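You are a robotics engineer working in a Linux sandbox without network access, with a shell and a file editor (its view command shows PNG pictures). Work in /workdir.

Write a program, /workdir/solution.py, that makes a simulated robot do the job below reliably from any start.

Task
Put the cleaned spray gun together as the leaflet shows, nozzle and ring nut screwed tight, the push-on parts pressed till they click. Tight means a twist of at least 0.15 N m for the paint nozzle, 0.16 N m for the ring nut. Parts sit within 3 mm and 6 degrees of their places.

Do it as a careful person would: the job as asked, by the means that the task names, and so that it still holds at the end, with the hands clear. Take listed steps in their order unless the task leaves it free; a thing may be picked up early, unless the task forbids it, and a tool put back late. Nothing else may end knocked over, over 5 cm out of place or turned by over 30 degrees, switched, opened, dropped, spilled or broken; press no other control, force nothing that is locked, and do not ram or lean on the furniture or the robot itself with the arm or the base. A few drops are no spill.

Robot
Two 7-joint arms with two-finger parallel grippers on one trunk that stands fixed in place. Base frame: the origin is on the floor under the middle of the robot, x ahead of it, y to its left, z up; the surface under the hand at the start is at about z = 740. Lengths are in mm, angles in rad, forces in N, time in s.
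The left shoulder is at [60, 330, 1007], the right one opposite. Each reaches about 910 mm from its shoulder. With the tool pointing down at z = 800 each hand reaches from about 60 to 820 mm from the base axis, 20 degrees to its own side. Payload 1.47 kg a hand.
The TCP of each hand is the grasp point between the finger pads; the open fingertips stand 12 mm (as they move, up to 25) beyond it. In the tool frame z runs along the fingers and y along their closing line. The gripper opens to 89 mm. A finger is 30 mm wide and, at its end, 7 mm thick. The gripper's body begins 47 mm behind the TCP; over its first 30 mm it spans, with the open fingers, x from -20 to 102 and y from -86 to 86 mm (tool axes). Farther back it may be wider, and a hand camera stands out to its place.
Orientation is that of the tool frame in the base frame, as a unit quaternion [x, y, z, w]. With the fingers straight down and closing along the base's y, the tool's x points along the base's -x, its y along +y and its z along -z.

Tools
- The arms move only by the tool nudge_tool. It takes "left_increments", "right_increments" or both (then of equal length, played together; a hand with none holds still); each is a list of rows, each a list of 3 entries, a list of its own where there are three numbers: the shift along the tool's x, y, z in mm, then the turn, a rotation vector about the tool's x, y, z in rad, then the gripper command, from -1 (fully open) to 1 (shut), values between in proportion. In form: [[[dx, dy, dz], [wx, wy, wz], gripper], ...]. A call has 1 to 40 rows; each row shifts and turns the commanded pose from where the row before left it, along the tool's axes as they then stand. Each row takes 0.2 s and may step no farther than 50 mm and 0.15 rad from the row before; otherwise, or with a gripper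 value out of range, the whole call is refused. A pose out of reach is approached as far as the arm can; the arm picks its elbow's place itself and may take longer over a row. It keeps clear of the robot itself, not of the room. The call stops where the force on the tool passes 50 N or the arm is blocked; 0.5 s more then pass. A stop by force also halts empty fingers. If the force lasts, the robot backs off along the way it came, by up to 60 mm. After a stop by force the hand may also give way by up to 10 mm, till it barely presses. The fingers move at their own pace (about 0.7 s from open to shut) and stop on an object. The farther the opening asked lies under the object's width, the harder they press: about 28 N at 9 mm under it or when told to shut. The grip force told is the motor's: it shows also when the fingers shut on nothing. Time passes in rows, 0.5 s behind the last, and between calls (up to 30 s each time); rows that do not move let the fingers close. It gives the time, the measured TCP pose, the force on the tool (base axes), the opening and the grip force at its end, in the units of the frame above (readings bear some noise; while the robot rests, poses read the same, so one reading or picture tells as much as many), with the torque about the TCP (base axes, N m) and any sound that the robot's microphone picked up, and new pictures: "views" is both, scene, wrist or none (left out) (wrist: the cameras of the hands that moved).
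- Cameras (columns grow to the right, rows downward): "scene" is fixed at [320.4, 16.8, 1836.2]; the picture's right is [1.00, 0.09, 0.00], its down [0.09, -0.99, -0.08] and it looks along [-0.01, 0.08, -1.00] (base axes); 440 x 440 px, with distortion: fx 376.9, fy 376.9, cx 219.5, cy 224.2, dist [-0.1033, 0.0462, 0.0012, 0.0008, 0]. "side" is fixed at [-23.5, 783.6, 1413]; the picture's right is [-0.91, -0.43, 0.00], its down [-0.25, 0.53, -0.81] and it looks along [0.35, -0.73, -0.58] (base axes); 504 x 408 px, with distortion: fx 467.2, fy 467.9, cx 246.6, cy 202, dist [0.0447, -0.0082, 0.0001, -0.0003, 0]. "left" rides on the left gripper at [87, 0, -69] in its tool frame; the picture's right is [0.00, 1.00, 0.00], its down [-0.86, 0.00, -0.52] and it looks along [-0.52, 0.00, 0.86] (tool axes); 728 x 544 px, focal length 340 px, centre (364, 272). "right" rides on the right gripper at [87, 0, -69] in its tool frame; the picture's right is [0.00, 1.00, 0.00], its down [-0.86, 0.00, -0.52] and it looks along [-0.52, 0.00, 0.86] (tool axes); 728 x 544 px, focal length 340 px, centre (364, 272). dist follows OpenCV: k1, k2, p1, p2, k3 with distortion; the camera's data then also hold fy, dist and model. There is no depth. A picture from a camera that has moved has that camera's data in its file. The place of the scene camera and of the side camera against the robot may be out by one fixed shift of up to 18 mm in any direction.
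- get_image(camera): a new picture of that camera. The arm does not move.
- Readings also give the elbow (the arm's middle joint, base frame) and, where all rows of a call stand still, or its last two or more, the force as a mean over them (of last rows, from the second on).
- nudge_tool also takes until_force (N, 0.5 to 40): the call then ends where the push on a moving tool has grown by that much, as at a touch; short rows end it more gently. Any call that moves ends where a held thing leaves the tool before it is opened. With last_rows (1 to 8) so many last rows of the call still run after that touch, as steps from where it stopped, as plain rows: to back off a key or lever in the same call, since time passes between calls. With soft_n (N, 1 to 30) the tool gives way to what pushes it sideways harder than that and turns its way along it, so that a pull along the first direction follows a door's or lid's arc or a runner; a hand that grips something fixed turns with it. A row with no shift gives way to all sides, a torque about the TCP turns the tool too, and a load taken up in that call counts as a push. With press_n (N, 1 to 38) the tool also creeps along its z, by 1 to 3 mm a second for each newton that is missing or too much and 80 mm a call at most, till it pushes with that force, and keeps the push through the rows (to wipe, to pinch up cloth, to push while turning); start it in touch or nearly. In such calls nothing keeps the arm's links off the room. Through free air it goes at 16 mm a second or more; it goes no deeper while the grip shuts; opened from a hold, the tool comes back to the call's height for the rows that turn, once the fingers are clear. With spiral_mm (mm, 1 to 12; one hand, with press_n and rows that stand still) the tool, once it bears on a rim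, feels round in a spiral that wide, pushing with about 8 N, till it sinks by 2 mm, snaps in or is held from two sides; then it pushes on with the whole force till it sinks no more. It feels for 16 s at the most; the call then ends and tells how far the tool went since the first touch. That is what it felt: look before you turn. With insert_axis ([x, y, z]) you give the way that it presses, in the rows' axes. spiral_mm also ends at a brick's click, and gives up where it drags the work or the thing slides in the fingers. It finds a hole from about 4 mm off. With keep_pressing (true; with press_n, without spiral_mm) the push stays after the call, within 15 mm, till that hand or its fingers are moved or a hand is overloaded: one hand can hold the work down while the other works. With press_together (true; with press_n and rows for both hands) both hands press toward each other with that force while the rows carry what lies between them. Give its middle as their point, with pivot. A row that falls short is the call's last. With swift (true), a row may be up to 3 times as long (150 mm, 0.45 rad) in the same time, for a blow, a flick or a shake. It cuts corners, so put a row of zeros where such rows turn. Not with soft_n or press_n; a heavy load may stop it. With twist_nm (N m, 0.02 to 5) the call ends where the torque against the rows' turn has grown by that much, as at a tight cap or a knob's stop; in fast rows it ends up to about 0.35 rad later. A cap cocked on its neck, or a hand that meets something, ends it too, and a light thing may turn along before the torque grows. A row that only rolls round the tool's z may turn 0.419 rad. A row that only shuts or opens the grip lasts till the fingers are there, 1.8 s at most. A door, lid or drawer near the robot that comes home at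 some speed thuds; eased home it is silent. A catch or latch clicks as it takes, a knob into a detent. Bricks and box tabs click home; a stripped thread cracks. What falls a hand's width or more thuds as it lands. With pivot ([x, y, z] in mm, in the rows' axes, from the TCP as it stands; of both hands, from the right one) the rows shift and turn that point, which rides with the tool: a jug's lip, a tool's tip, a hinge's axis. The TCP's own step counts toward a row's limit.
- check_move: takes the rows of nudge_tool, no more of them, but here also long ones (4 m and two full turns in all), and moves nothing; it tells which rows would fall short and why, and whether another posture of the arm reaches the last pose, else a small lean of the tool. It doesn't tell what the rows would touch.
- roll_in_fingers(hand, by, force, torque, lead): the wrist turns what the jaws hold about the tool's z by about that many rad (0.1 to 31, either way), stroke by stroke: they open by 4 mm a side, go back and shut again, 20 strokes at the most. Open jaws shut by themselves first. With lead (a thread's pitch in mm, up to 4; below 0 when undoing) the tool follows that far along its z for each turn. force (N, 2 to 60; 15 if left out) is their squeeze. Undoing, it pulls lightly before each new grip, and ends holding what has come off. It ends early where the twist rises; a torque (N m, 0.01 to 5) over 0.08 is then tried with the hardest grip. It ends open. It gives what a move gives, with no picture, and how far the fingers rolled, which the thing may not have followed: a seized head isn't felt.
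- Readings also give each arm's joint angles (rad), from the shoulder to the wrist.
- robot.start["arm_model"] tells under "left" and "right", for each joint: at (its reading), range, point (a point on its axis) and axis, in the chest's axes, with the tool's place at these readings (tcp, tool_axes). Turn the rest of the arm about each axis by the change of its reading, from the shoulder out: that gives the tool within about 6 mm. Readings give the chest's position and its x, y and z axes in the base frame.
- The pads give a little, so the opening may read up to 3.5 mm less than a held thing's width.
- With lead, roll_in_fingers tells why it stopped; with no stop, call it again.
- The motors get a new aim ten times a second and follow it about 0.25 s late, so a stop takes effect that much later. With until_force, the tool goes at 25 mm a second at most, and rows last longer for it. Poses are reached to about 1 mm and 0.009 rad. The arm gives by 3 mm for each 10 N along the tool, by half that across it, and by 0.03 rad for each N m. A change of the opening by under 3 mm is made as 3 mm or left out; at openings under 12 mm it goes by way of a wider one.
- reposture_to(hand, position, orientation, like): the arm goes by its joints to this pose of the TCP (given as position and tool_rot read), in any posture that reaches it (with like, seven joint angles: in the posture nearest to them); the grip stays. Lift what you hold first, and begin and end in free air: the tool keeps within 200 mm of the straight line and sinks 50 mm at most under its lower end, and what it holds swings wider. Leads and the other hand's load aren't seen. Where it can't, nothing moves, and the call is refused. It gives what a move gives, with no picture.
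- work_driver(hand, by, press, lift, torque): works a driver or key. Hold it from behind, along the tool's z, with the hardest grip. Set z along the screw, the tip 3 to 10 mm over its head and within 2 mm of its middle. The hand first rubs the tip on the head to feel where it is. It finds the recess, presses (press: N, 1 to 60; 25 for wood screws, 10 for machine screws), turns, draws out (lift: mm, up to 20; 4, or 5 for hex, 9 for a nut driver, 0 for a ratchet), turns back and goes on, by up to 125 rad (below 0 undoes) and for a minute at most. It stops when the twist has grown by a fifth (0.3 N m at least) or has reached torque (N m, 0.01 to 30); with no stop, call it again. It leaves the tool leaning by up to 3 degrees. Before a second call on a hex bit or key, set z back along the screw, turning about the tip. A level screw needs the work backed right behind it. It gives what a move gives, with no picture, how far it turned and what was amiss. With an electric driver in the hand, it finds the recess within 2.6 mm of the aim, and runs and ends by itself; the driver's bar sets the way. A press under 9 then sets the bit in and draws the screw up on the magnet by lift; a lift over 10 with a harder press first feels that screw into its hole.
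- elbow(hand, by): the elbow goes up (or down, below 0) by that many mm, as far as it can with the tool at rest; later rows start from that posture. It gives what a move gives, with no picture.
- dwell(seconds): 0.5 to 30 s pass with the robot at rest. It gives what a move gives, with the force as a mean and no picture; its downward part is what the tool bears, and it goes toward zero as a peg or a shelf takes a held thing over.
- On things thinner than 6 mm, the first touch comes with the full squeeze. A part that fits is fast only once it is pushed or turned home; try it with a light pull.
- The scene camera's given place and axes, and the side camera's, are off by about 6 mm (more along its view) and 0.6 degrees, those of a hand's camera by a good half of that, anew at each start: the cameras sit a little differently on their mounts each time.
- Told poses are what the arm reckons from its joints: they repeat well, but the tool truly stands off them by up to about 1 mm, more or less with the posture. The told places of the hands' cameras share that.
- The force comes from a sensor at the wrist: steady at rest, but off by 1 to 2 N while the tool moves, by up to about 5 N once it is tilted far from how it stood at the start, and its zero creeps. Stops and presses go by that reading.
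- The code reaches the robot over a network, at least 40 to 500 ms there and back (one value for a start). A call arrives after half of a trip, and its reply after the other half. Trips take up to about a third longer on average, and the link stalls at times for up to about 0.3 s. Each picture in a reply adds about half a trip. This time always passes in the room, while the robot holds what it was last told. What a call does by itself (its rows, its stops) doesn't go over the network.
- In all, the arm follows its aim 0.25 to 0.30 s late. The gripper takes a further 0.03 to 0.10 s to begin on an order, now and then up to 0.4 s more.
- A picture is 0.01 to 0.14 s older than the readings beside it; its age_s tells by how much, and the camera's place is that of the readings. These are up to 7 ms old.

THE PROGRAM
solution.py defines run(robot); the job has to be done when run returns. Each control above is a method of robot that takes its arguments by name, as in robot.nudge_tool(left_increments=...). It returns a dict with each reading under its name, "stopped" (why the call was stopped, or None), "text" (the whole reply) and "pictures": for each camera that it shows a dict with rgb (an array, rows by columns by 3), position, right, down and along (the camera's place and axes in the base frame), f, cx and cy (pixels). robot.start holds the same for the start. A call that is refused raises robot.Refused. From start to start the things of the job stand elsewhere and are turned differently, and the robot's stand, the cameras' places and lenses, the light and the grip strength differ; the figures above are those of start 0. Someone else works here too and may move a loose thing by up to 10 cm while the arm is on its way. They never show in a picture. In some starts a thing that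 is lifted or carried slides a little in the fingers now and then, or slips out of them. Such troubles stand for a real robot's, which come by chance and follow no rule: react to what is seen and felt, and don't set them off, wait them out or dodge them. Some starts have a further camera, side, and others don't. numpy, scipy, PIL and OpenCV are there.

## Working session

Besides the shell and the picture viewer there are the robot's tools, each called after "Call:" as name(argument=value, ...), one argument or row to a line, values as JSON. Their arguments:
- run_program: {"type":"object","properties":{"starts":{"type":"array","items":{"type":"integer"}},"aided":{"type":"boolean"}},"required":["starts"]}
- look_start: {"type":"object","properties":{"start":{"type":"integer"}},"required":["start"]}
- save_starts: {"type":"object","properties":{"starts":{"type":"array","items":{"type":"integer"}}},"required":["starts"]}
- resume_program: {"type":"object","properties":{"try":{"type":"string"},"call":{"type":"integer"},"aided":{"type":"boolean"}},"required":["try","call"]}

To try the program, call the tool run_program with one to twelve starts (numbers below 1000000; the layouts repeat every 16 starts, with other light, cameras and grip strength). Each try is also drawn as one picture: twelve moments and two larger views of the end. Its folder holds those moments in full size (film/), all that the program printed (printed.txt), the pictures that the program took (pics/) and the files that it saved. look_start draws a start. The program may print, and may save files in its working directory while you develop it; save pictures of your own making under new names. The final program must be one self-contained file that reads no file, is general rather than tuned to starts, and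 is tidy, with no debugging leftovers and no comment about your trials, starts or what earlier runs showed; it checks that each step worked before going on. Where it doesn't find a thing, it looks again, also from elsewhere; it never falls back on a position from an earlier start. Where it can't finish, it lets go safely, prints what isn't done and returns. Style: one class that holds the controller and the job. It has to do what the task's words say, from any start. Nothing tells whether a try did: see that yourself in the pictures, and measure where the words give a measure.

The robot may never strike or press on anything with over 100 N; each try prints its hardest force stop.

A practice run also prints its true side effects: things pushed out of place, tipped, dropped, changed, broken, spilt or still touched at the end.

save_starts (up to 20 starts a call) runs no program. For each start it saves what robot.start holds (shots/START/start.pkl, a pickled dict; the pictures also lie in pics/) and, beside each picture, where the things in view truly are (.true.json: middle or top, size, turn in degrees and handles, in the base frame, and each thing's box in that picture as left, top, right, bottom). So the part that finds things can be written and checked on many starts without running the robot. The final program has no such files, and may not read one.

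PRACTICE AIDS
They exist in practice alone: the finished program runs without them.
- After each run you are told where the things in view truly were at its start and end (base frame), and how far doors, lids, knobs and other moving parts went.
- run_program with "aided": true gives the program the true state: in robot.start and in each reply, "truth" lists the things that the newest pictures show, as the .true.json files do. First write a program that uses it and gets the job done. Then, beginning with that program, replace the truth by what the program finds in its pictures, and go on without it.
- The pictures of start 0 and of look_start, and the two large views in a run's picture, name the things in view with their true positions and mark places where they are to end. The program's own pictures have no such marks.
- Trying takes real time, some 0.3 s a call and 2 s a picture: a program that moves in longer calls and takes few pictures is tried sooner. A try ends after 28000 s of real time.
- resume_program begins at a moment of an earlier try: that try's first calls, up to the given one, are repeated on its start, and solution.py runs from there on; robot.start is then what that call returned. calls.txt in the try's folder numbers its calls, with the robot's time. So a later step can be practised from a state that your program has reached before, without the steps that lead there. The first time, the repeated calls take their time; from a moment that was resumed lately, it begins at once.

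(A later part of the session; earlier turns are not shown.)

Call:
run_program(
  starts=[132,133,134,135],
  aided=true,
)

```text
start 132: the program ran to its end; ended at 3145 s after 1903 calls; force stops 2, the hardest at 50 N; side effects: none; picture: runs/084_start132/film.png
truly, at the start (base frame, mm): valve spring middle [595.0, 60.0, 758.0], turned -148.0 degrees; valve stem middle [485.0, 501.0, 766.0], turned -6.0 degrees; nozzle seal middle [375.0, 390.0, 757.0], turned -90.0 degrees; air baffle middle [595.0, 197.0, 746.0], turned 97.0 degrees; air cap middle [483.0, 345.0, 767.0], turned -69.0 degrees; air filter middle [552.0, 264.0, 767.0], turned -45.0 degrees; paint nozzle middle [628.0, 466.0, 754.0], turned 59.0 degrees; ring nut middle [412.0, 140.0, 754.0], turned -171.0 degrees; filter cover middle [611.0, 398.0, 756.0], turned -106.0 degrees; fan knob middle [344.0, 317.0, 754.0], turned 26.0 degrees; cup gasket middle [573.0, -167.0, 775.0], turned -180.0 degrees; suction tube middle [464.0, -160.0, 763.0], turned 0.0 degrees; tube strainer middle [381.0, -164.0, 764.0], turned 180.0 degrees
truly, at the end (base frame, mm): valve spring middle [525.0, 111.0, 863.0], turned 79.0 degrees; valve stem middle [526.0, 110.0, 882.0], turned -163.0 degrees; nozzle seal middle [550.0, 551.0, 755.0], turned -128.0 degrees; air baffle middle [595.0, 197.0, 746.0], turned 97.0 degrees; air cap middle [483.0, 345.0, 767.0], turned -69.0 degrees; air filter middle [526.0, 170.0, 811.0], turned -95.0 degrees; paint nozzle middle [628.0, 466.0, 754.0], turned 59.0 degrees; ring nut middle [408.0, 26.0, 754.0], turned 39.0 degrees; filter cover middle [525.0, 170.0, 827.0], turned 100.0 degrees; fan knob middle [469.0, 110.0, 819.0], turned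 89.0 degrees; cup gasket middle [525.0, 36.0, 840.0], turned -180.0 degrees; suction tube middle [525.0, -12.0, 840.0], turned 0.0 degrees; tube strainer middle [381.0, -164.0, 764.0], turned 180.0 degrees; paint sieve middle [460.0, 610.0, 762.0], turned -90.0 degrees; flow cup middle [560.0, 611.0, 781.0], turned -85.0 degrees
FAILED: ["nozzle seal: the hand didn't get there", "tube strainer: it isn't to be found"] t=3145

start 133: the program ran to its end; ended at 2777 s after 1364 calls; force stops 0; side effects: hg nozzle on the floor; picture: runs/084_start133/film.png
truly, at the start (base frame, mm): valve spring middle [581.0, 214.0, 758.0], turned -71.0 degrees; valve stem middle [524.0, -15.0, 766.0], turned -122.0 degrees; nozzle seal middle [275.0, 240.0, 757.0], turned -90.0 degrees; air baffle middle [347.0, 16.0, 746.0], turned -17.0 degrees; air cap middle [319.0, -85.0, 761.0], turned 138.0 degrees; air filter middle [268.0, 5.0, 761.0], turned -103.0 degrees; paint nozzle middle [325.0, -175.0, 754.0], turned 62.0 degrees; ring nut middle [472.0, 169.0, 760.0], turned -173.0 degrees; filter cover middle [630.0, 263.0, 750.0], turned 102.0 degrees; fan knob middle [313.0, 143.0, 754.0], turned -61.0 degrees; cup gasket middle [473.0, -317.0, 775.0], turned 180.0 degrees; suction tube middle [364.0, -310.0, 763.0], turned 0.0 degrees; tube strainer middle [281.0, -314.0, 764.0], turned 180.0 degrees; flow cup middle [460.0, 460.0, 781.0], turned -90.0 degrees; paint sieve middle [360.0, 460.0, 762.0], turned -90.0 degrees
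truly, at the end (base frame, mm): valve spring middle [425.0, -40.0, 863.0], turned -126.0 degrees; valve stem middle [425.0, -41.0, 882.0], turned -166.0 degrees; nozzle seal middle [426.0, -40.0, 867.0], turned 168.0 degrees; air baffle middle [546.0, -141.0, 746.0], turned -151.0 degrees; air cap middle [319.0, -85.0, 761.0], turned 138.0 degrees; air filter middle [425.0, 20.0, 811.0], turned -125.0 degrees; paint nozzle middle [171.0, -269.0, 11.0], turned 139.0 degrees; ring nut middle [472.0, 169.0, 760.0], turned -173.0 degrees; filter cover middle [425.0, 20.0, 827.0], turned 21.0 degrees; fan knob middle [369.0, -40.0, 819.0], turned 169.0 degrees; cup gasket middle [425.0, -115.0, 840.0], turned 180.0 degrees; suction tube middle [425.0, -162.0, 840.0], turned 0.0 degrees; tube strainer middle [425.0, -214.0, 840.0], turned 0.0 degrees; flow cup middle [460.0, 460.0, 781.0], turned -90.0 degrees; leaflet middle [727.0, -85.0, 873.0], turned -76.0 degrees; paint sieve middle [360.0, 460.0, 762.0], turned -90.0 degrees
FAILED: ["paint nozzle: it isn't to be found"] t=2775

start 134: the program ran to its end; ended at 2275 s after 1388 calls; force stops 0; side effects: hg baffle on the floor; picture: runs/084_start134/film.png
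truly, at the start (base frame, mm): valve spring middle [300.0, -90.0, 758.0], turned -157.0 degrees; valve stem middle [401.0, -60.0, 766.0], turned -92.0 degrees; nozzle seal middle [325.0, 240.0, 757.0], turned -90.0 degrees; air baffle middle [318.0, -187.0, 746.0], turned 49.0 degrees; air cap middle [441.0, 367.0, 761.0], turned -64.0 degrees; air filter middle [502.0, 360.0, 761.0], turned 32.0 degrees; paint nozzle middle [406.0, -147.0, 754.0], turned -1.0 degrees; ring nut middle [452.0, 179.0, 760.0], turned -75.0 degrees; filter cover middle [544.0, 219.0, 756.0], turned -144.0 degrees; fan knob middle [577.0, -110.0, 748.0], turned 148.0 degrees; cup gasket middle [523.0, -317.0, 775.0], turned -180.0 degrees; suction tube middle [414.0, -310.0, 763.0], turned 0.0 degrees; tube strainer middle [331.0, -314.0, 764.0], turned 180.0 degrees
truly, at the end (base frame, mm): valve spring middle [475.0, -40.0, 863.0], turned 115.0 degrees; valve stem middle [475.0, -41.0, 882.0], turned -155.0 degrees; nozzle seal middle [475.0, -40.0, 867.0], turned -35.0 degrees; air baffle middle [360.0, -3718.0, 6.0], turned -91.0 degrees; air cap middle [441.0, 367.0, 761.0], turned -64.0 degrees; air filter middle [475.0, 20.0, 811.0], turned -48.0 degrees; paint nozzle middle [475.0, -40.0, 890.0], turned -138.0 degrees; ring nut middle [452.0, 179.0, 760.0], turned -75.0 degrees; filter cover middle [475.0, 20.0, 827.0], turned 156.0 degrees; fan knob middle [419.0, -40.0, 819.0], turned 179.0 degrees; cup gasket middle [475.0, -114.0, 840.0], turned -180.0 degrees; suction tube middle [475.0, -162.0, 840.0], turned -180.0 degrees; tube strainer middle [475.0, -214.0, 840.0], turned 180.0 degrees; bubble level middle [330.0, 460.0, 759.0], turned -90.0 degrees; paint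 sieve middle [410.0, 460.0, 762.0], turned -90.0 degrees; flow cup middle [510.0, 460.0, 781.0], turned -90.0 degrees
FAILED: ["air baffle: it isn't to be found"] t=2274

start 135: the program ran to its end; ended at 2385 s after 1358 calls; force stops 0; side effects: none; picture: runs/084_start135/film.png
truly, at the start (base frame, mm): valve spring middle [313.0, -39.0, 758.0], turned 94.0 degrees; valve stem middle [353.0, 117.0, 766.0], turned 123.0 degrees; nozzle seal middle [325.0, 390.0, 757.0], turned -90.0 degrees; air baffle middle [561.0, 419.0, 752.0], turned 58.0 degrees; air cap middle [530.0, 344.0, 767.0], turned -26.0 degrees; air filter middle [633.0, 424.0, 761.0], turned 70.0 degrees; paint nozzle middle [383.0, 179.0, 754.0], turned 69.0 degrees; ring nut middle [550.0, 219.0, 760.0], turned 51.0 degrees; filter cover middle [381.0, 284.0, 756.0], turned -179.0 degrees; fan knob middle [405.0, 34.0, 748.0], turned 120.0 degrees; cup gasket middle [523.0, -167.0, 775.0], turned 180.0 degrees; suction tube middle [414.0, -160.0, 763.0], turned 0.0 degrees; tube strainer middle [331.0, -164.0, 764.0], turned 180.0 degrees; flow cup middle [510.0, 610.0, 781.0], turned -90.0 degrees; paint sieve middle [410.0, 610.0, 762.0], turned -90.0 degrees; bubble level middle [330.0, 610.0, 759.0], turned -90.0 degrees
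truly, at the end (base frame, mm): 
FAILED: [] t=2383
```

```bash
cd /workdir; for s in 132 133 134 135; do echo $s drops $(grep -c DROPPED runs/084_start$s/log.txt) setbacks $(grep -c SETBACK runs/084_start$s/log.txt); done; ./s 084 132 seal 70; echo; ./s 084 132 strainer 40
```

```text
132 drops 8 setbacks 57
133 drops 10 setbacks 22
134 drops 10 setbacks 17
135 drops 13 setbacks 18
245 c 1.01 [-86.51 278.47 7.7 ] [-0. 0. 1.]
245 c 0.98 [-42.41 235.44 26.7 ] [0. 0. 1.]
250 TRUTH [ 24.62 438.68 14.58] foot/top [-5. 35.] tilt 90 yaw -128.0
250 SETBACK (drop)
264 c 0.87 [ 23.54 441.17 15.93] [-0.8 0.6 -0.01]
266 SETBACK the hand didn't get there
269 SETBACK the hand didn't get there
272 SETBACK the hand didn't get there
275 SETBACK the hand didn't get there
277 SETBACK the hand didn't get there
279 SETBACK the hand didn't get there
282 SETBACK the hand didn't get there
285 SETBACK the hand didn't get there
287 SETBACK the hand didn't get there
289 SETBACK the hand didn't get there
292 SETBACK the hand didn't get there
295 SETBACK the hand didn't get there
297 SETBACK the hand didn't get there
299 SETBACK the hand didn't get there
302 SETBACK the hand didn't get there
305 SETBACK the hand didn't get there
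307 SETBACK the hand didn't get there
309 SETBACK the hand didn't get there
312 SETBACK the hand didn't get there
315 SETBACK the hand didn't get there
317 SETBACK the hand didn't get there
319 SETBACK the hand didn't get there
322 SETBACK the hand didn't get there
325 SETBACK the hand didn't get there
327 SETBACK the hand didn't get there
329 SETBACK the hand didn't get there
330 TRUTH [ 24.62 438.68 14.58] foot/top [-5. 35.] tilt 90 yaw -128.0

 plan right direct True lean 30 az 91
474 CMP located err [1.02 1.54 0.42] tilt est 90.0 true 90.0
475 SETBACK it can't be lifted
479 c 0.60 [-145.62 -275.43 24. ] [ 0. -1. -0.]
479 c 0.60 [-145.63 -275.42 24. ] [ 0. -1. -0.]
479 c 0.60 [-145.61 -275.43 24. ] [ 0. -1. -0.]
479 c 0.55 [-142.33 -275.14 26.96] [ 0. -1. -0.05]
479 plan right direct True lean 30 az -90
482 SETBACK the fingers met something
486 c 0.64 [-145.85 -275.35 24. ] [ 0. -1. 0.]
486 c 0.61 [-140.91 -274.93 24.01] [-0.01 -1. -0. ]
486 c 0.64 [-145.85 -275.32 24. ] [ 0. -1. -0.]
486 c 0.63 [-145.81 -275.33 24. ] [ 0. -1. -0.]
486 plan left direct False lean 45 az -90
489 SETBACK the fingers met something
493 c 0.61 [-141.21 -275.46 24. ] [-0. -1. 0.]
493 c 0.61 [-141.21 -275.45 24. ] [-0. -1. 0.]
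493 c 0.69 [-145.52 -275.29 24.01] [ 0. -1. 0.]
493 c 0.71 [-144.15 -274.99 26.55] [-0.01 -1. -0.04]
493 plan right direct True lean 2 az 89
496 SETBACK the fingers met something
500 c 0.59 [-140.88 -275.6 24. ] [ 0.01 -1. -0. ]
500 c 0.61 [-146.16 -275.43 24. ] [ 0. -1. -0.]
500 c 0.61 [-146.19 -275.66 24. ] [ 0. -1. -0.]
500 c 0.62 [-145.72 -275.51 24. ] [-0.01 -1. -0. ]
510 c 0.66 [-144.35 -276.37 24. ] [-0.01 -1. 0. ]
510 c 0.66 [-144.38 -276.38 24. ] [-0.01 -1. 0. ]
510 c 0.68 [-147.05 -275.87 32.56] [-0.18 -0.98 0.07]
510 c 0.68 [-147.09 -275.98 32.38] [-0.19 -0.98 0.08]
525 c 0.66 [-143.02 -273.75 23.98] [ 0.03 -1. -0. ]
525 c 0.67 [-142.8 -273.74 23.99] [ 0.04 -1. -0. ]
525 c 0.67 [-142.81 -273.73 23.99] [ 0.04 -1. -0. ]
530 SETBACK it isn't to be found
534 c 0.58 [-140.9 -275.89 24. ] [ 0. -1. 0.]
534 c 0.60 [-140.93 -274.87 24.01] [-0. -1. -0.]
534 c 0.60 [-145.87 -275.81 24. ] [-0.01 -1. -0. ]
534 c 0.59 [-145.84 -275.82 24. ] [-0. -1. -0.]
544 c 0.65 [-144.5 -276.59 24. ] [ 0. -1. 0.]
544 c 0.65 [-144.51 -276.59 24. ] [ 0. -1. 0.]
544 c 0.68 [-147.02 -275.98 32.43] [-0.19 -0.98 0.08]
```

View /workdir/runs/084_start135/film.png

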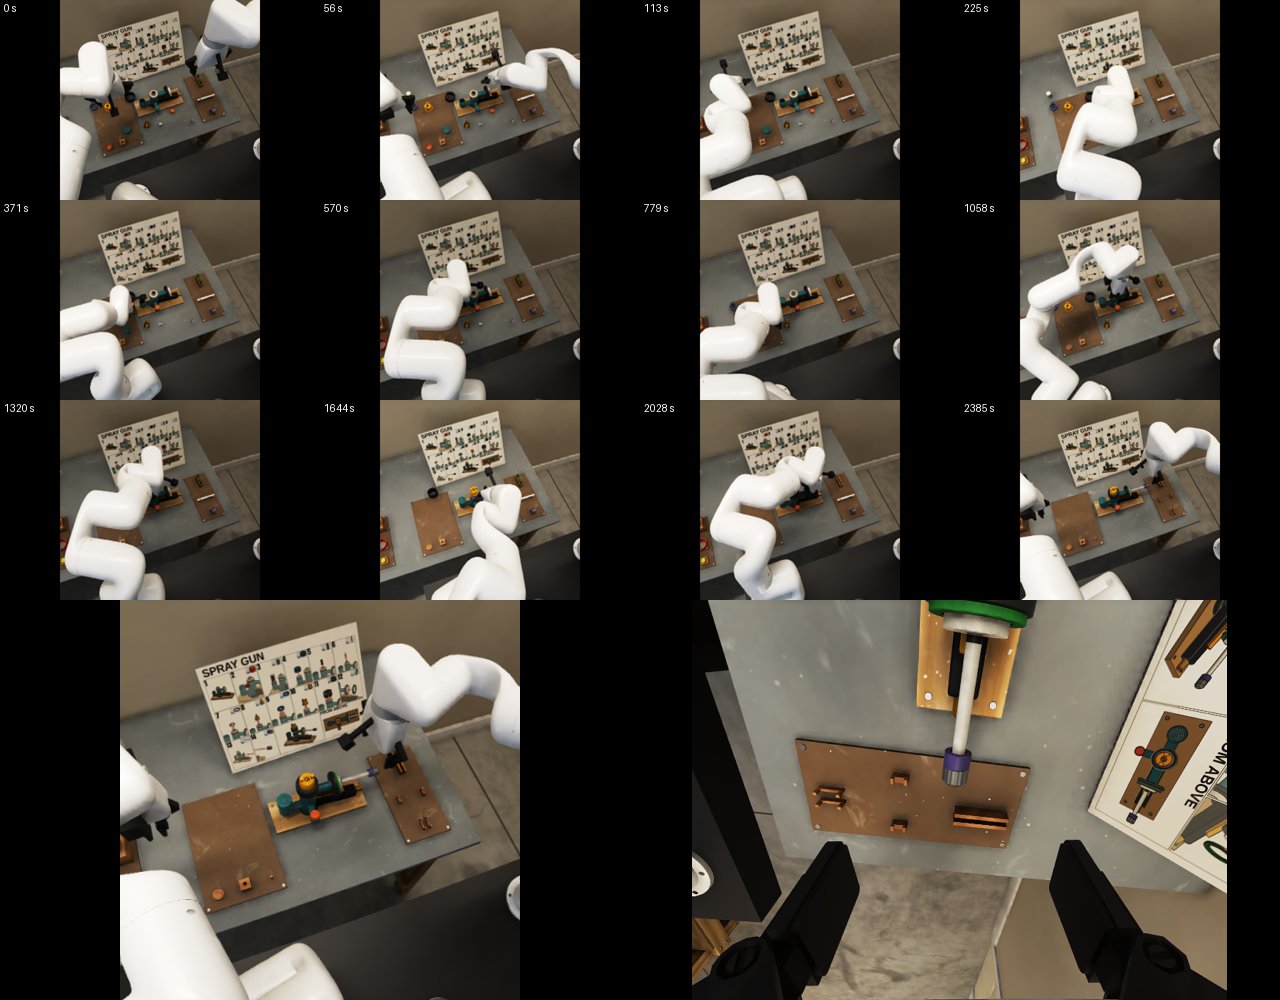

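```bash
cd /workdir && awk '/^=====/{on=($0 ~ "strainer")} on' runs/084_start132/log.txt | grep -v "watch\|candidate" | head -64 | cut -c1-250
```

```text
===== tube strainer t=2603 real=1584
CHECKPOINT strainer 1598 2605.2
move left True [ 526.64    0.11 1070.  ] [-0.5  -0.3   0.47] [-0.6  0.1  0. ]   
  plan tube strainer right direct True lean 30 az 91 held [-2.17  0.   28.73] [-0.87 -0.   -0.5 ] 1.9s
move right True [ 327.11 -163.19  962.21] [-0.73 -0.11 -0.5 ] [ 1.  -0.6  1.9]   
look right my/472_overlook_strainer bias [0.87 1.64 2.81]
grip right 31 31.6 0.0 [ 1.1 -0.6  2. ]
move right True [ 380.19 -191.62  842.34] [ 0.58 -0.24  0.67] [ 1.1 -0.2  1.4]   
look right my/473_approach_strainer bias [0.38 1.4  2.93]
move right True [ 383.   -172.93  812.04] [-0.12 -1.57 -0.81] [ 0.6 -0.2  1.4]   
look right my/474_approach_strainer bias [0.99 2.11 2.98]
move right True [ 382.01 -160.91  790.39] [-0.03  1.02  0.99] [ 1.2 -0.6  1.5] {'until_force': 3}  
  CMP located tube strainer err [1.02 1.54 0.42] tilt est 90.0 true 90.0
grip right 18 30.0 28.3 [-1.  -1.1  5.3]
grip right 0 30.0 28.2 [-1.7 -1.2  6.9]
look right my/475_close_on_strainer bias [0.73 1.99 2.89]
  CMP gripped w=30.0 s0=0.38 tube strainer err [ 0.91  0.69 -0.08] tilt est 90.1 true 90.0
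   >> nudge_tool stopped in row 2 (right hand): the force on the tool changed by as much as was asked; the commanded pose now lies on the row's line, as far along as the tool got
move right False [ 381.72 -187.51  850.72] [ -0.29  27.6  -59.63] [2.4 1.3 1.7] {'until_force': 20} stopped in row 2 (right hand): the force on the tool changed by as much as was asked; the commanded pose now lies on the row's line, as far along as t
move right True [ 381.43 -160.01  791.09] [0.  0.1 0. ] [ 1.3 -1.   3.6] {'until_force': 3}  
grip right 39.0 38.8 0.1 [1.  0.1 1.7]
move right True [ 381.62 -182.54  830.04] [-1.09  0.23 -0.25] [ 1.  -0.6  1.7]   
SETBACK tube strainer it can't be lifted
look right my/476_regroup_strainer bias [1.01 1.76 2.85]
move right True [ 380.86 -197.53  855.73] [-0.16 -0.31 -0.19] [ 1.2 -0.5  1.2]   
  SEARCH ['tube strainer']
move right True [ 247.06 -217.68  985.92] [ 1.05 -0.27  0.03] [0.8 0.  1.7]   
grip right 88.8 88.8 0.1 [ 0.8 -0.1  1.7]
look right my/477_overlook_strainer bias [0.54 1.92 2.71]
move right True [ 421.19 -163.19  955.83] [-0.45  0.31 -0.12] [ 0.7 -0.2  1.4]   
look right my/478_overlook_strainer bias [0.81 1.95 2.84]
move right True [247.06 -83.19 985.92] [-0.55 -1.16  0.73] [ 0.6 -0.1  1.4]   
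look right my/479_overlook_strainer bias [0.66 1.65 2.79]
  plan tube strainer right direct True lean 30 az -90 held [ 2.17  0.   28.73] [ 0.87 -0.   -0.5 ] 1.7s
move right True [ 326.87 -163.1   962.26] [-0.21  0.25  0.03] [0.9 0.  1.2]   
look right my/480_overlook_strainer bias [1.04 1.58 2.61]
grip right 31 30.4 0.0 [ 0.4 -0.5  1.3]
move right True [ 379.79 -191.54  842.34] [ 1.35 -0.08 -0.33] [ 1.  -0.3  1.6]   
look right my/481_approach_strainer bias [0.62 2.04 2.57]
move right True [ 381.36 -170.62  812.04] [-0.04  0.86 -0.08] [1.  0.  1.3]   
look right my/482_approach_strainer bias [0.87 2.08 2.84]
   >> nudge_tool stopped in row 7 (right hand): the force on the tool changed by as much as was asked; the commanded pose now lies on the row's line, as far along as the tool got
move right False [ 381.64 -158.07  790.4 ] [-0.37 -0.45  1.54] [0.3 0.5 2.2] {'until_force': 3} stopped in row 7 (right hand): the force on the tool changed by as much as was asked; the commanded pose now lies on the row's line, as far along as the t
SETBACK tube strainer the fingers met something
look right my/483_regroup_strainer bias [0.82 1.99 2.86]
move right True [ 380.89 -173.63  817.92] [-0.27 -1.07  0.14] [0.4 0.2 1.7]   
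  SEARCH ['tube strainer']
move right True [ 249.66 -217.68  984.94] [ 0.36 -0.73 -0.28] [0.7 0.  1.3]   
grip right 88.8 88.4 0.0 [ 0.7 -0.1  1.3]
look right my/484_overlook_strainer bias [0.48 1.6  2.57]
move right True [ 422.91 -159.64  955.83] [-0.53  0.14 -0.36] [ 0.5 -0.2  1.5]   
look right my/485_overlook_strainer bias [0.76 1.77 2.65]
move right True [249.66 -79.64 984.94] [ 0.3  -0.49  0.91] [0.6 0.  1.8]   
look right my/486_overlook_strainer bias [0.66 1.58 2.92]
move right True [ 249.86  -80.32 1070.  ] [ 0.1   0.1  -0.18] [ 0.6 -0.1  1.9]   
unreachable left [([526.0, -60.0, 970.0], np.float64(-90.0)), ([526.0, -60.0, 866.0], np.float64(-90.0)), ([526.0, -90.0, 918.0], np.float64(-90.0))]
  plan tube strainer left direct False lean 45 az -90 held [-19.84   0.    14.64] [ 0.71 -0.    0.71] 4.8s
move left True [ 326.51 -163.    962.34] [ 0.03  1.21 -0.57] [-0.5  0.1  0.9]   
grip left 88.8 88.8 0.1 [-0.3  0.   0.8]
look left my/487_overlook_strainer bias [1.9  1.19 0.03]
grip left 31 30.4 0.1 [-0.4  0.   0.8]
move left True [ 379.47 -110.2   831.22] [ 0.32  0.4  -0.09] [-1.2  1.   2. ]   
look left my/488_approach_strainer bias [-0.72 -1.54  0.89]
move left True [ 381.6  -134.06  806.48] [ 0.28 -0.18  0.01] [-1.3  0.9  1.7]   
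```

```bash
cd /workdir && awk '/^=====/{on=($0 ~ "seal")} on' runs/084_start132/log.txt | grep -v "watch\|candidate" | awk '/my\/264/{on=1} on' | head -48 | cut -c1-280; grep -n "NEIGHBOURS\|^HOLDERS\|^MATS" -A3 src/b_models.py | head -40
```

```text
look right my/264_overlook_seal bias [0.9  1.87 2.98]
move right True [ 377.9  -137.63 1070.  ] [ 0.2  -0.2   0.78] [ 0.5 -1.7  0.9]   
move left True [510.22 512.32 955.83] [-0.05 -0.09  0.52] [0.2 0.  0. ]   
look left my/265_overlook_seal bias [1.94 0.91 0.47]
grip left 39 39.2 0.1 [0.3 0.  0.1]
move left True [548.92 553.49 836.82] [-0.79  0.32 -0.54] [-0.3  0.2 -0.5]   
look left my/266_approach_seal bias [ 1.02 -0.32 -1.13]
move left False [549.38 553.42 801.81] [ 7.14  3.66 14.75] [ 3.2  2.9 17. ]   [-0.129, 0.443, -0.319, 1.941, 0.168, 0.759, -1.189]
move left False [556.05 556.22 846.55] [ -6.02  -3.35 -14.68] [-0.5  0.2 -0.7]   [-0.134, 0.405, -0.318, 1.939, 0.162, 0.82, -1.19]
move left True [ 550.02  552.88 1070.  ] [ 0.2  -0.6  -0.33] [-0.2  0.3 -1. ]   
SETBACK nozzle seal the hand didn't get there
look left my/267_regroup_seal bias [ 1.67  0.98 -0.98]
move left True [510.57 512.32 955.83] [-0.1  -0.44 -0.51] [0.4 0.1 0.1]   
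grip left 88.8 88.8 0.1 [0.3 0.1 0. ]
look left my/268_overlook_seal bias [1.96 0.97 0.27]
grip left 39 38.8 0.1 [0.3 0.1 0.2]
move left True [549.27 553.51 836.81] [ 0.4   0.17 -0.04] [-0.3  0.6 -0.3]   
look left my/269_approach_seal bias [-2.6   2.25 -1.5 ]
move left False [548.11 553.87 801.8 ] [ 5.29  7.28 12.8 ] [ 3.5  5.9 15.2]   [-0.098, 0.454, -0.36, 1.939, 0.218, 0.759, 1.915]
move left False [552.66 560.64 844.59] [ -4.66  -6.79 -13.39] [-0.4  0.3 -0.3]   [-0.091, 0.415, -0.365, 1.932, 0.208, 0.829, 1.923]
move left True [ 548.    553.85 1070.  ] [-0.6 -1.5 -0.3] [-0.4  0.1 -1. ]   
SETBACK nozzle seal the hand didn't get there
look left my/270_regroup_seal bias [ 1.69  1.21 -0.65]
move left True [509.47 512.32 955.83] [ 0.52 -1.21  0.02] [0.2 0.  0.2]   
grip left 88.8 88.8 0.0 [0.2 0.  0.2]
look left my/271_overlook_seal bias [1.78 1.05 0.23]
grip left 39 38.8 0.0 [0.2 0.  0.1]
move left True [548.17 553.82 836.8 ] [ 0.52  0.42 -0.37] [-0.5  0.2 -0.3]   
look left my/272_approach_seal bias [ 1.15 -0.27 -0.55]
move left False [549.21 553.28 801.82] [ 6.55  3.95 15.43] [ 3.8  2.5 17.8]   [-0.119, 0.443, -0.332, 1.946, 0.178, 0.756, -1.194]
move left False [555.22 556.39 847.23] [ -6.27  -3.07 -15.28] [-0.6  0.2 -0.5]   [-0.12, 0.407, -0.333, 1.939, 0.168, 0.826, -1.189]
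move left True [ 548.95  553.33 1070.  ] [-1.    0.   -0.45] [-0.2  0.  -1. ]   
SETBACK nozzle seal the hand didn't get there
look left my/273_regroup_seal bias [ 1.29  1.55 -1.24]
move left True [510.43 512.32 955.83] [ 0.36 -0.87 -0.27] [0.1 0.1 0.2]   
grip left 88.8 88.8 0.1 [0.  0.  0.1]
look left my/274_overlook_seal bias [2.16 0.94 0.41]
grip left 39 39.2 0.1 [0.1 0.  0.1]
move left True [549.13 553.33 836.82] [ 0.43 -0.4  -0.11] [-0.6  0.1 -0.5]   
look left my/275_approach_seal bias [-2.3   2.25 -0.85]
move left False [548.53 553.84 801.8 ] [ 6.07  7.51 13.05] [ 3.9  6.6 13.9]   [-0.093, 0.456, -0.363, 1.939, 0.22, 0.754, 1.916]
move left False [553.84 560.78 844.83] [ -5.94  -6.33 -12.88] [-0.4  0.  -0.2]   [-0.087, 0.414, -0.37, 1.937, 0.208, 0.824, 1.923]
move left True [ 547.9   554.45 1070.  ] [-0.1  -0.2  -0.25] [-0.1 -0.3 -1. ]   
SETBACK nozzle seal the hand didn't get there
look left my/276_regroup_seal bias [ 1.76  0.93 -1.22]
move right False [509.98 512.32 955.83] [ -34.77 -222.85   32.45] [ 0.5 -1.3  1. ]   [1.0, 1.134, 0.545, 0.36, -0.867, 1.536, 1.162]
move right False [ 475.2   289.47 1070.  ] [ -1.8   -1.4  -72.32] [ 0.1 -0.8  1.4]   [0.998, 1.11, 0.529, 0.375, -0.848, 1.539, 1.162]
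move right False [509.98 512.32 955.83] [ -30.87 -226.15   35.45] [ 0.4 -1.5  1. ]   [1.009, 1.152, 0.536, 0.311, -0.86, 1.55, 1.145]
22:MATS = [block((-185, 115, 0), (120, 320, 6)), block((-180, -335, 0), (95, -205, 6))]
23:HOLDERS = [block((-165, 190, 0), (-135, 220, 33)), rod(4, 0, 24, frame((-150, 140, 0))),
24-           rod(13.5, 0, 15, frame((-150, 280, 0))), block((13, -286.3, 0), (83, -268.3, 26))] + [
25-    block((x + left, y - half, 0), (x + right, y + half, top - sunk))
26-    for x, places, inner, half, top in ((-60, (-235, -305), 5.8, 4, 23), (-144, (-263, -280), 11.4, 2, 24.5))
--
30:NEIGHBOURS = [block((-180, 455, 0), (85, 545, 8)), block((-3, 462, 0), (73, 538, 75)),
31-              block((-96, 469, 0), (-34, 531, 37)), block((-164, 481, 0), (-126, 519, 31)),
32-              block((-190, 595, 0), (90, 900, 20)), block((-190, 685, 0), (90, 900, 200)),
33-              block((0, 490, 0), (100, 950, 330), frame((140, 0, 0), (0, radians(30), 0))),
```

```bash
cd /workdir && awk '/^=====/{on=($0 ~ "strainer")} on' runs/084_start132/log.txt | grep "move.*False" | cut -c1-110; grep -h "^gun" runs/08[1-4]_*/log.txt | cut -c1-120; grep -h "CMP gripped.*strainer" runs/08[13]_*/log.txt | cut -c1-100; sed -n 23,29p src/b_models.py
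```

```text
move right False [ 381.72 -187.51  850.72] [ -0.29  27.6  -59.63] [2.4 1.3 1.7] {'until_force': 20} stopped in
move right False [ 381.64 -158.07  790.4 ] [-0.37 -0.45  1.54] [0.3 0.5 2.2] {'until_force': 3} stopped in row
move left False [ 381.84 -152.03  788.79] [-0.82  4.75  3.95] [-1.1  0.9  2. ] {'until_force': 3} stopped in r
move right False [ 383.06 -150.7   788.43] [0.72 0.31 3.83] [ 0.6 -0.3  2.4] {'until_force': 3} stopped in row
gun [425.27 111.24 740.34] [0.   0.   1.07] offset [0.34 1.63 0.32] leaflet True
gun [474.24 109.59 741.2 ] [0.   0.   4.68] offset [-0.93 -0.69  0.09] leaflet True
gun [526.44  10.2  739.17] [0.  0.  3.3] offset [ 1.81  0.38 -1.36] leaflet True
gun [525.3    8.85 740.11] [0.   0.   2.41] offset [ 0.19 -1.57 -0.3 ] leaflet True
gun [476.03  58.77 740.67] [0.  0.  1.7] offset [ 0.66 -1.93  0.28] leaflet True
gun [525.49 108.21 740.82] [0.   0.   0.26] offset [ 0.4  -1.94 -0.26] leaflet True
gun [425.35  61.17 740.99] [0.   0.   1.92] offset [0.85 1.37 0.98] leaflet True
gun [526.03  10.06 740.07] [ 0.    0.   -0.21] offset [ 1.37 -0.42 -0.93] leaflet True
gun [425.75 159.01 740.61] [0.   0.   4.43] offset [ 0.85 -0.69  0.31] leaflet True
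gun [476.7  -38.98 740.58] [0.   0.   3.35] offset [1.52 2.39 0.17] leaflet True
gun [525.17 111.67 739.49] [0.   0.   2.33] offset [ 0.45  2.27 -0.62] leaflet True
gun [425.23 -40.62 740.9 ] [0.   0.   1.31] offset [-0.28 -0.49  0.55] leaflet True
gun [473.33 -40.01 740.62] [0.   0.   0.05] offset [-1.67 -0.    0.75] leaflet True
gun [473.39 110.18 740.78] [0.   0.   0.72] offset [-2.08 -0.14  0.58] leaflet True
gun [476.7  -39.24 740.49] [0.   0.   3.12] offset [ 2.95  0.88 -0.46] leaflet True
gun [473.15  59.88 741.07] [0.   0.   0.67] offset [-1.75  0.48 -0.16] leaflet True
gun [425.48 108.75 740.77] [0.   0.   2.06] offset [ 0.11 -1.57  0.49] leaflet True
gun [473.48 111.43 740.67] [0.   0.   2.73] offset [-0.54  0.79  0.17] leaflet True
gun [523.89  11.21 741.19] [0.   0.   1.22] offset [-1.05  1.39  0.59] leaflet True
gun [526.1    9.43 740.76] [0.   0.   2.11] offset [ 1.28 -0.63  0.19] leaflet True
gun [475.91  59.7  740.47] [ 0.    0.   -0.14] offset [ 1.04 -0.39  1.04] leaflet True
gun [526.07 107.73 741.52] [ 0.    0.   -0.72] offset [ 1.39 -2.21  1.48] leaflet True
gun [424.8   60.47 741.75] [0.   0.   4.23] offset [-0.2  -0.05  1.36] leaflet True
gun [525.69   9.33 740.51] [0.   0.   1.15] offset [ 0.61 -1.27  0.62] leaflet True
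gun [422.93 160.52 741.02] [0.   0.   2.11] offset [-2.04  0.21  0.61] leaflet True
gun [476.09 -38.62 740.39] [0.   0.   0.08] offset [0.67 2.12 0.35] leaflet True
gun [525.38 112.32 740.42] [0.   0.   4.34] offset [0.71 2.   2.83] leaflet True
gun [425.42 -41.4  740.41] [0.   0.   1.81] offset [-0.08 -0.72  0.29] leaflet True
gun [474.57 -40.72 740.51] [0.   0.   2.88] offset [-0.4  -0.63  0.02] leaflet True
gun [474.62 108.6  740.09] [ 0.    0.   -1.22] offset [-0.43 -1.57 -0.24] leaflet True
  CMP gripped w=20.7 s0=0.41 tube strainer err [-0.03  1.17 -0.75] tilt est 89.9 true 90.0
  CMP gripped w=20.9 s0=0.45 tube strainer err [-1.02 -0.96 -0.15] tilt est 89.8 true 90.0
  CMP gripped w=20.7 s0=0.50 tube strainer err [ 1.18  1.01 -0.67] tilt est 90.3 true 90.0
  CMP gripped w=20.8 s0=0.47 tube strainer err [ 0.31 -0.09 -0.62] tilt est 90.4 true 90.0
  CMP gripped w=20.8 s0=0.36 tube strainer err [ 0.13 -1.1   0.46] tilt est 89.8 true 90.0
  CMP gripped w=20.8 s0=0.41 tube strainer err [ 0.34 -1.55 -0.19] tilt est 89.9 true 90.0
  CMP gripped w=20.9 s0=0.39 tube strainer err [ 0.03  0.81 -0.28] tilt est 89.9 true 90.0
  CMP gripped w=20.7 s0=0.51 tube strainer err [1.01 0.35 0.3 ] tilt est 90.3 true 90.0
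  CMP gripped w=20.7 s0=0.53 tube strainer err [2.84 3.48 0.02] tilt est 90.5 true 90.0
  CMP gripped w=20.8 s0=0.43 tube strainer err [-2.39  1.06  0.11] tilt est 90.0 true 90.0
  CMP gripped w=20.8 s0=0.36 tube strainer err [-1.09  0.06 -0.59] tilt est 89.8 true 90.0
  CMP gripped w=20.7 s0=0.48 tube strainer err [-0.98  2.29  1.62] tilt est 90.3 true 90.0
  CMP gripped w=20.9 s0=0.48 tube strainer err [0.97 0.39 1.06] tilt est 90.2 true 90.0
  CMP gripped w=20.7 s0=0.47 tube strainer err [ 0.79 -0.23  0.23] tilt est 90.0 true 90.0
  CMP gripped w=20.9 s0=0.43 tube strainer err [ 1.31 -2.5   0.37] tilt est 90.1 true 90.0
  CMP gripped w=20.9 s0=0.45 tube strainer err [-0.45 -0.28  1.43] tilt est 89.8 true 90.0
  CMP gripped w=20.8 s0=0.52 tube strainer err [0.41 0.8  0.89] tilt est 90.4 true 90.0
  CMP gripped w=20.8 s0=0.50 tube strainer err [-1.47  1.28  0.15] tilt est 90.4 true 90.0
  CMP gripped w=20.9 s0=0.41 tube strainer err [ 0.47  1.93 -0.23] tilt est 90.0 true 90.0
  CMP gripped w=20.9 s0=0.33 tube strainer err [ 1.24  1.92 -0.05] tilt est 90.7 true 90.0
HOLDERS = [block((-165, 190, 0), (-135, 220, 33)), rod(4, 0, 24, frame((-150, 140, 0))),
           rod(13.5, 0, 15, frame((-150, 280, 0))), block((13, -286.3, 0), (83, -268.3, 26))] + [
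    block((x + left, y - half, 0), (x + right, y + half, top - sunk))
    for x, places, inner, half, top in ((-60, (-235, -305), 5.8, 4, 23), (-144, (-263, -280), 11.4, 2, 24.5))
    for y in places for left, right, sunk in ((-inner - 4, -inner, 0), (-inner, inner, inner), (inner, inner + 4, 0))]
SCREWS = [rod(6, 0, 7, frame((x, y, 0))) for xs, ys in (((-177, 112), (123, 312)), ((-172, 87), (-327, -213)))
          for x in xs for y in ys]
```

```bash
cd /workdir && grep -h "fingers met" -B3 runs/0[78]*_start*/log.txt | grep "^move.*False" | cut -c1-90 | tail -50; grep -h "CMP gripped" runs/08[1-4]*_start*/log.txt | awk '{n=$5" "$6; w=substr($3,3); a[n]=a[n]" "int(w+0.5)} END{for(k in a) print k, a[k]}' | python3 -c "
import sys,collections
for l in sys.stdin:
    a=l.split(); print(a[:2],sorted(collections.Counter(map(int,a[2:])).items()))"
```

```text
move right False [593.72 -43.04 768.44] [0.84 0.59 4.02] [-0.4 -0.2  0.3] {'until_force': 
move left False [ 404.56 -122.1   769.17] [-0.32  0.21  2.04] [ 0.  -0.4  0.2] {'until_for
move right False [322.44 -70.85 775.43] [ 0.38 -0.31  9.98] [-1.   0.   1.5] {'until_force
move left False [322.17 -71.47 775.32] [ 0.18 -0.34  8.89] [-0.6 -0.6  0.1] {'until_force'
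move left False [542.87  77.48 766.81] [-0.19 -0.07  0.64] [ 0.2 -0.2  0.7] {'until_force'
move left False [328.74 -70.5  767.87] [-0.03  0.33 -0.69] [-0.9 -0.3 -0.1] {'until_force'
move left False [388.86  30.66 767.13] [-1.81  1.08  0.77] [ 0.2 -0.1  2. ] {'until_force'
move left False [388.79  30.62 766.94] [-0.52  1.26  0.71] [0.2 0.2 2. ] {'until_force': 3
move right False [307.84 155.26 770.62] [-0.77 -0.72  1.17] [ 0.5 -0.8  2.2] {'until_force
move right False [311.47 142.98 770.62] [-1.55 -0.7   1.45] [ 0.7 -0.6  2.5] {'until_force
move right False [299.33 150.66 770.62] [-2.35 -0.75  1.59] [ 0.5 -0.3  2.3] {'until_force
move right False [ 381.64 -158.07  790.4 ] [-0.37 -0.45  1.54] [0.3 0.5 2.2] {'until_force
move left False [ 381.84 -152.03  788.79] [-0.82  4.75  3.95] [-1.1  0.9  2. ] {'until_for
move right False [ 383.06 -150.7   788.43] [0.72 0.31 3.83] [ 0.6 -0.3  2.4] {'until_force
move left False [503.46 272.36 771.3 ] [-0.97  1.92  0.96] [ 0.4 -0.2  1. ] {'until_force'
['ring', 'nut'] [(22, 1), (52, 6), (53, 13), (54, 9)]
['air', 'baffle'] [(39, 1), (40, 13), (41, 16)]
['tube', 'strainer'] [(21, 29), (28, 1), (30, 1)]
['paint', 'nozzle'] [(29, 7), (30, 36)]
['valve', 'spring'] [(12, 33), (13, 14)]
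['air', 'cap'] [(35, 17), (36, 8), (40, 1)]
['valve', 'stem'] [(9, 1), (12, 6), (13, 33)]
['fan', 'knob'] [(17, 2), (23, 1), (24, 42)]
['nozzle', 'seal'] [(30, 5), (31, 11), (32, 15)]
['cup', 'gasket'] [(5, 38), (8, 7), (9, 5)]
['filter', 'cover'] [(37, 11), (38, 27)]
['suction', 'tube'] [(10, 31)]
['air', 'filter'] [(23, 22), (24, 20)]
```

```bash
cd /workdir && grep -n "passed its limit" -B6 runs/084_start132/log.txt | grep -v ">>" | cut -c1-200; for s in 133 134 135; do echo == $s; grep "SETBACK" runs/084_start$s/log.txt | grep -v "(drop)" | sort | uniq -c; done; grep SETBACK runs/084_start132/log.txt | grep -v "(drop)" | sort | uniq -c
```

```text
1668-   watch nozzle seal 0.55
1669-grip left 39 38.8 0.0 [ 0.2 -0.2  0.1]
1670-move left True [548.92 553.34 836.82] [-1.02 -0.68 -0.66] [-0.2  0.5 -0.3]   
1671-look left my/305_approach_seal bias [-2.47  2.22 -0.62]
1672-   watch paint nozzle 0.42
1673-   watch nozzle seal 0.50
1675:move left False [548.14 554.2  801.8 ] [-1.71  0.52 19.78] [-0.5 -0.6  2.2]  stopped in row 1 (left hand): the force on the tool passed its limit at 50 N (the readings are from after the stop); t
--
1709-   watch paint nozzle 0.40
1710-   watch nozzle seal 0.52
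1711-grip left 39 38.4 0.0 [0.  0.1 0.3]
1712-move left True [548.62 553.83 836.8 ] [-0.81  0.67  0.26] [-0.4  0.1 -0.1]   
1713-look left my/312_approach_seal bias [ 1.26 -0.22 -0.73]
1714-   watch nozzle seal 0.46
1716:move left False [549.38 553.16 801.82] [-0.22 -0.68 19.34] [-1.3  0.1  2.7]  stopped in row 1 (left hand): the force on the tool passed its limit at 50 N (the readings are from after the stop); t
== 133
      2 SETBACK cup gasket it isn't in the fingers
      1 SETBACK fan knob it doesn't lie as planned
      2 SETBACK fan knob something has been moved
      3 SETBACK fan knob there is no way to take it
      3 SETBACK paint nozzle it isn't to be found
      1 SETBACK tube strainer something has been moved
== 134
      3 SETBACK air baffle it isn't to be found
      1 SETBACK fan knob the hand was stopped on its way
      1 SETBACK nozzle seal it doesn't sit in its place
      1 SETBACK nozzle seal the hand was stopped on its way
      1 SETBACK valve spring it doesn't lie as planned
== 135
      1 SETBACK air filter something has been moved
      1 SETBACK air filter the fingers met something
      1 SETBACK cup gasket it doesn't click
      2 SETBACK cup gasket it doesn't lie as planned
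      1 SETBACK cup gasket it doesn't click
      3 SETBACK cup gasket the fingers met something
      1 SETBACK filter cover it doesn't lie as planned
      1 SETBACK filter cover something has been moved
     26 SETBACK nozzle seal the hand didn't get there
      1 SETBACK suction tube it doesn't lie as planned
      2 SETBACK suction tube something has been moved
      1 SETBACK tube strainer it can't be lifted
      3 SETBACK tube strainer it isn't to be found
      3 SETBACK tube strainer the fingers met something
      1 SETBACK valve spring it can't be put on as it is held
      1 SETBACK valve spring it doesn't go on
      2 SETBACK valve spring something has been moved
      2 SETBACK valve spring the fingers met something
      1 SETBACK valve stem it doesn't lie as planned
```

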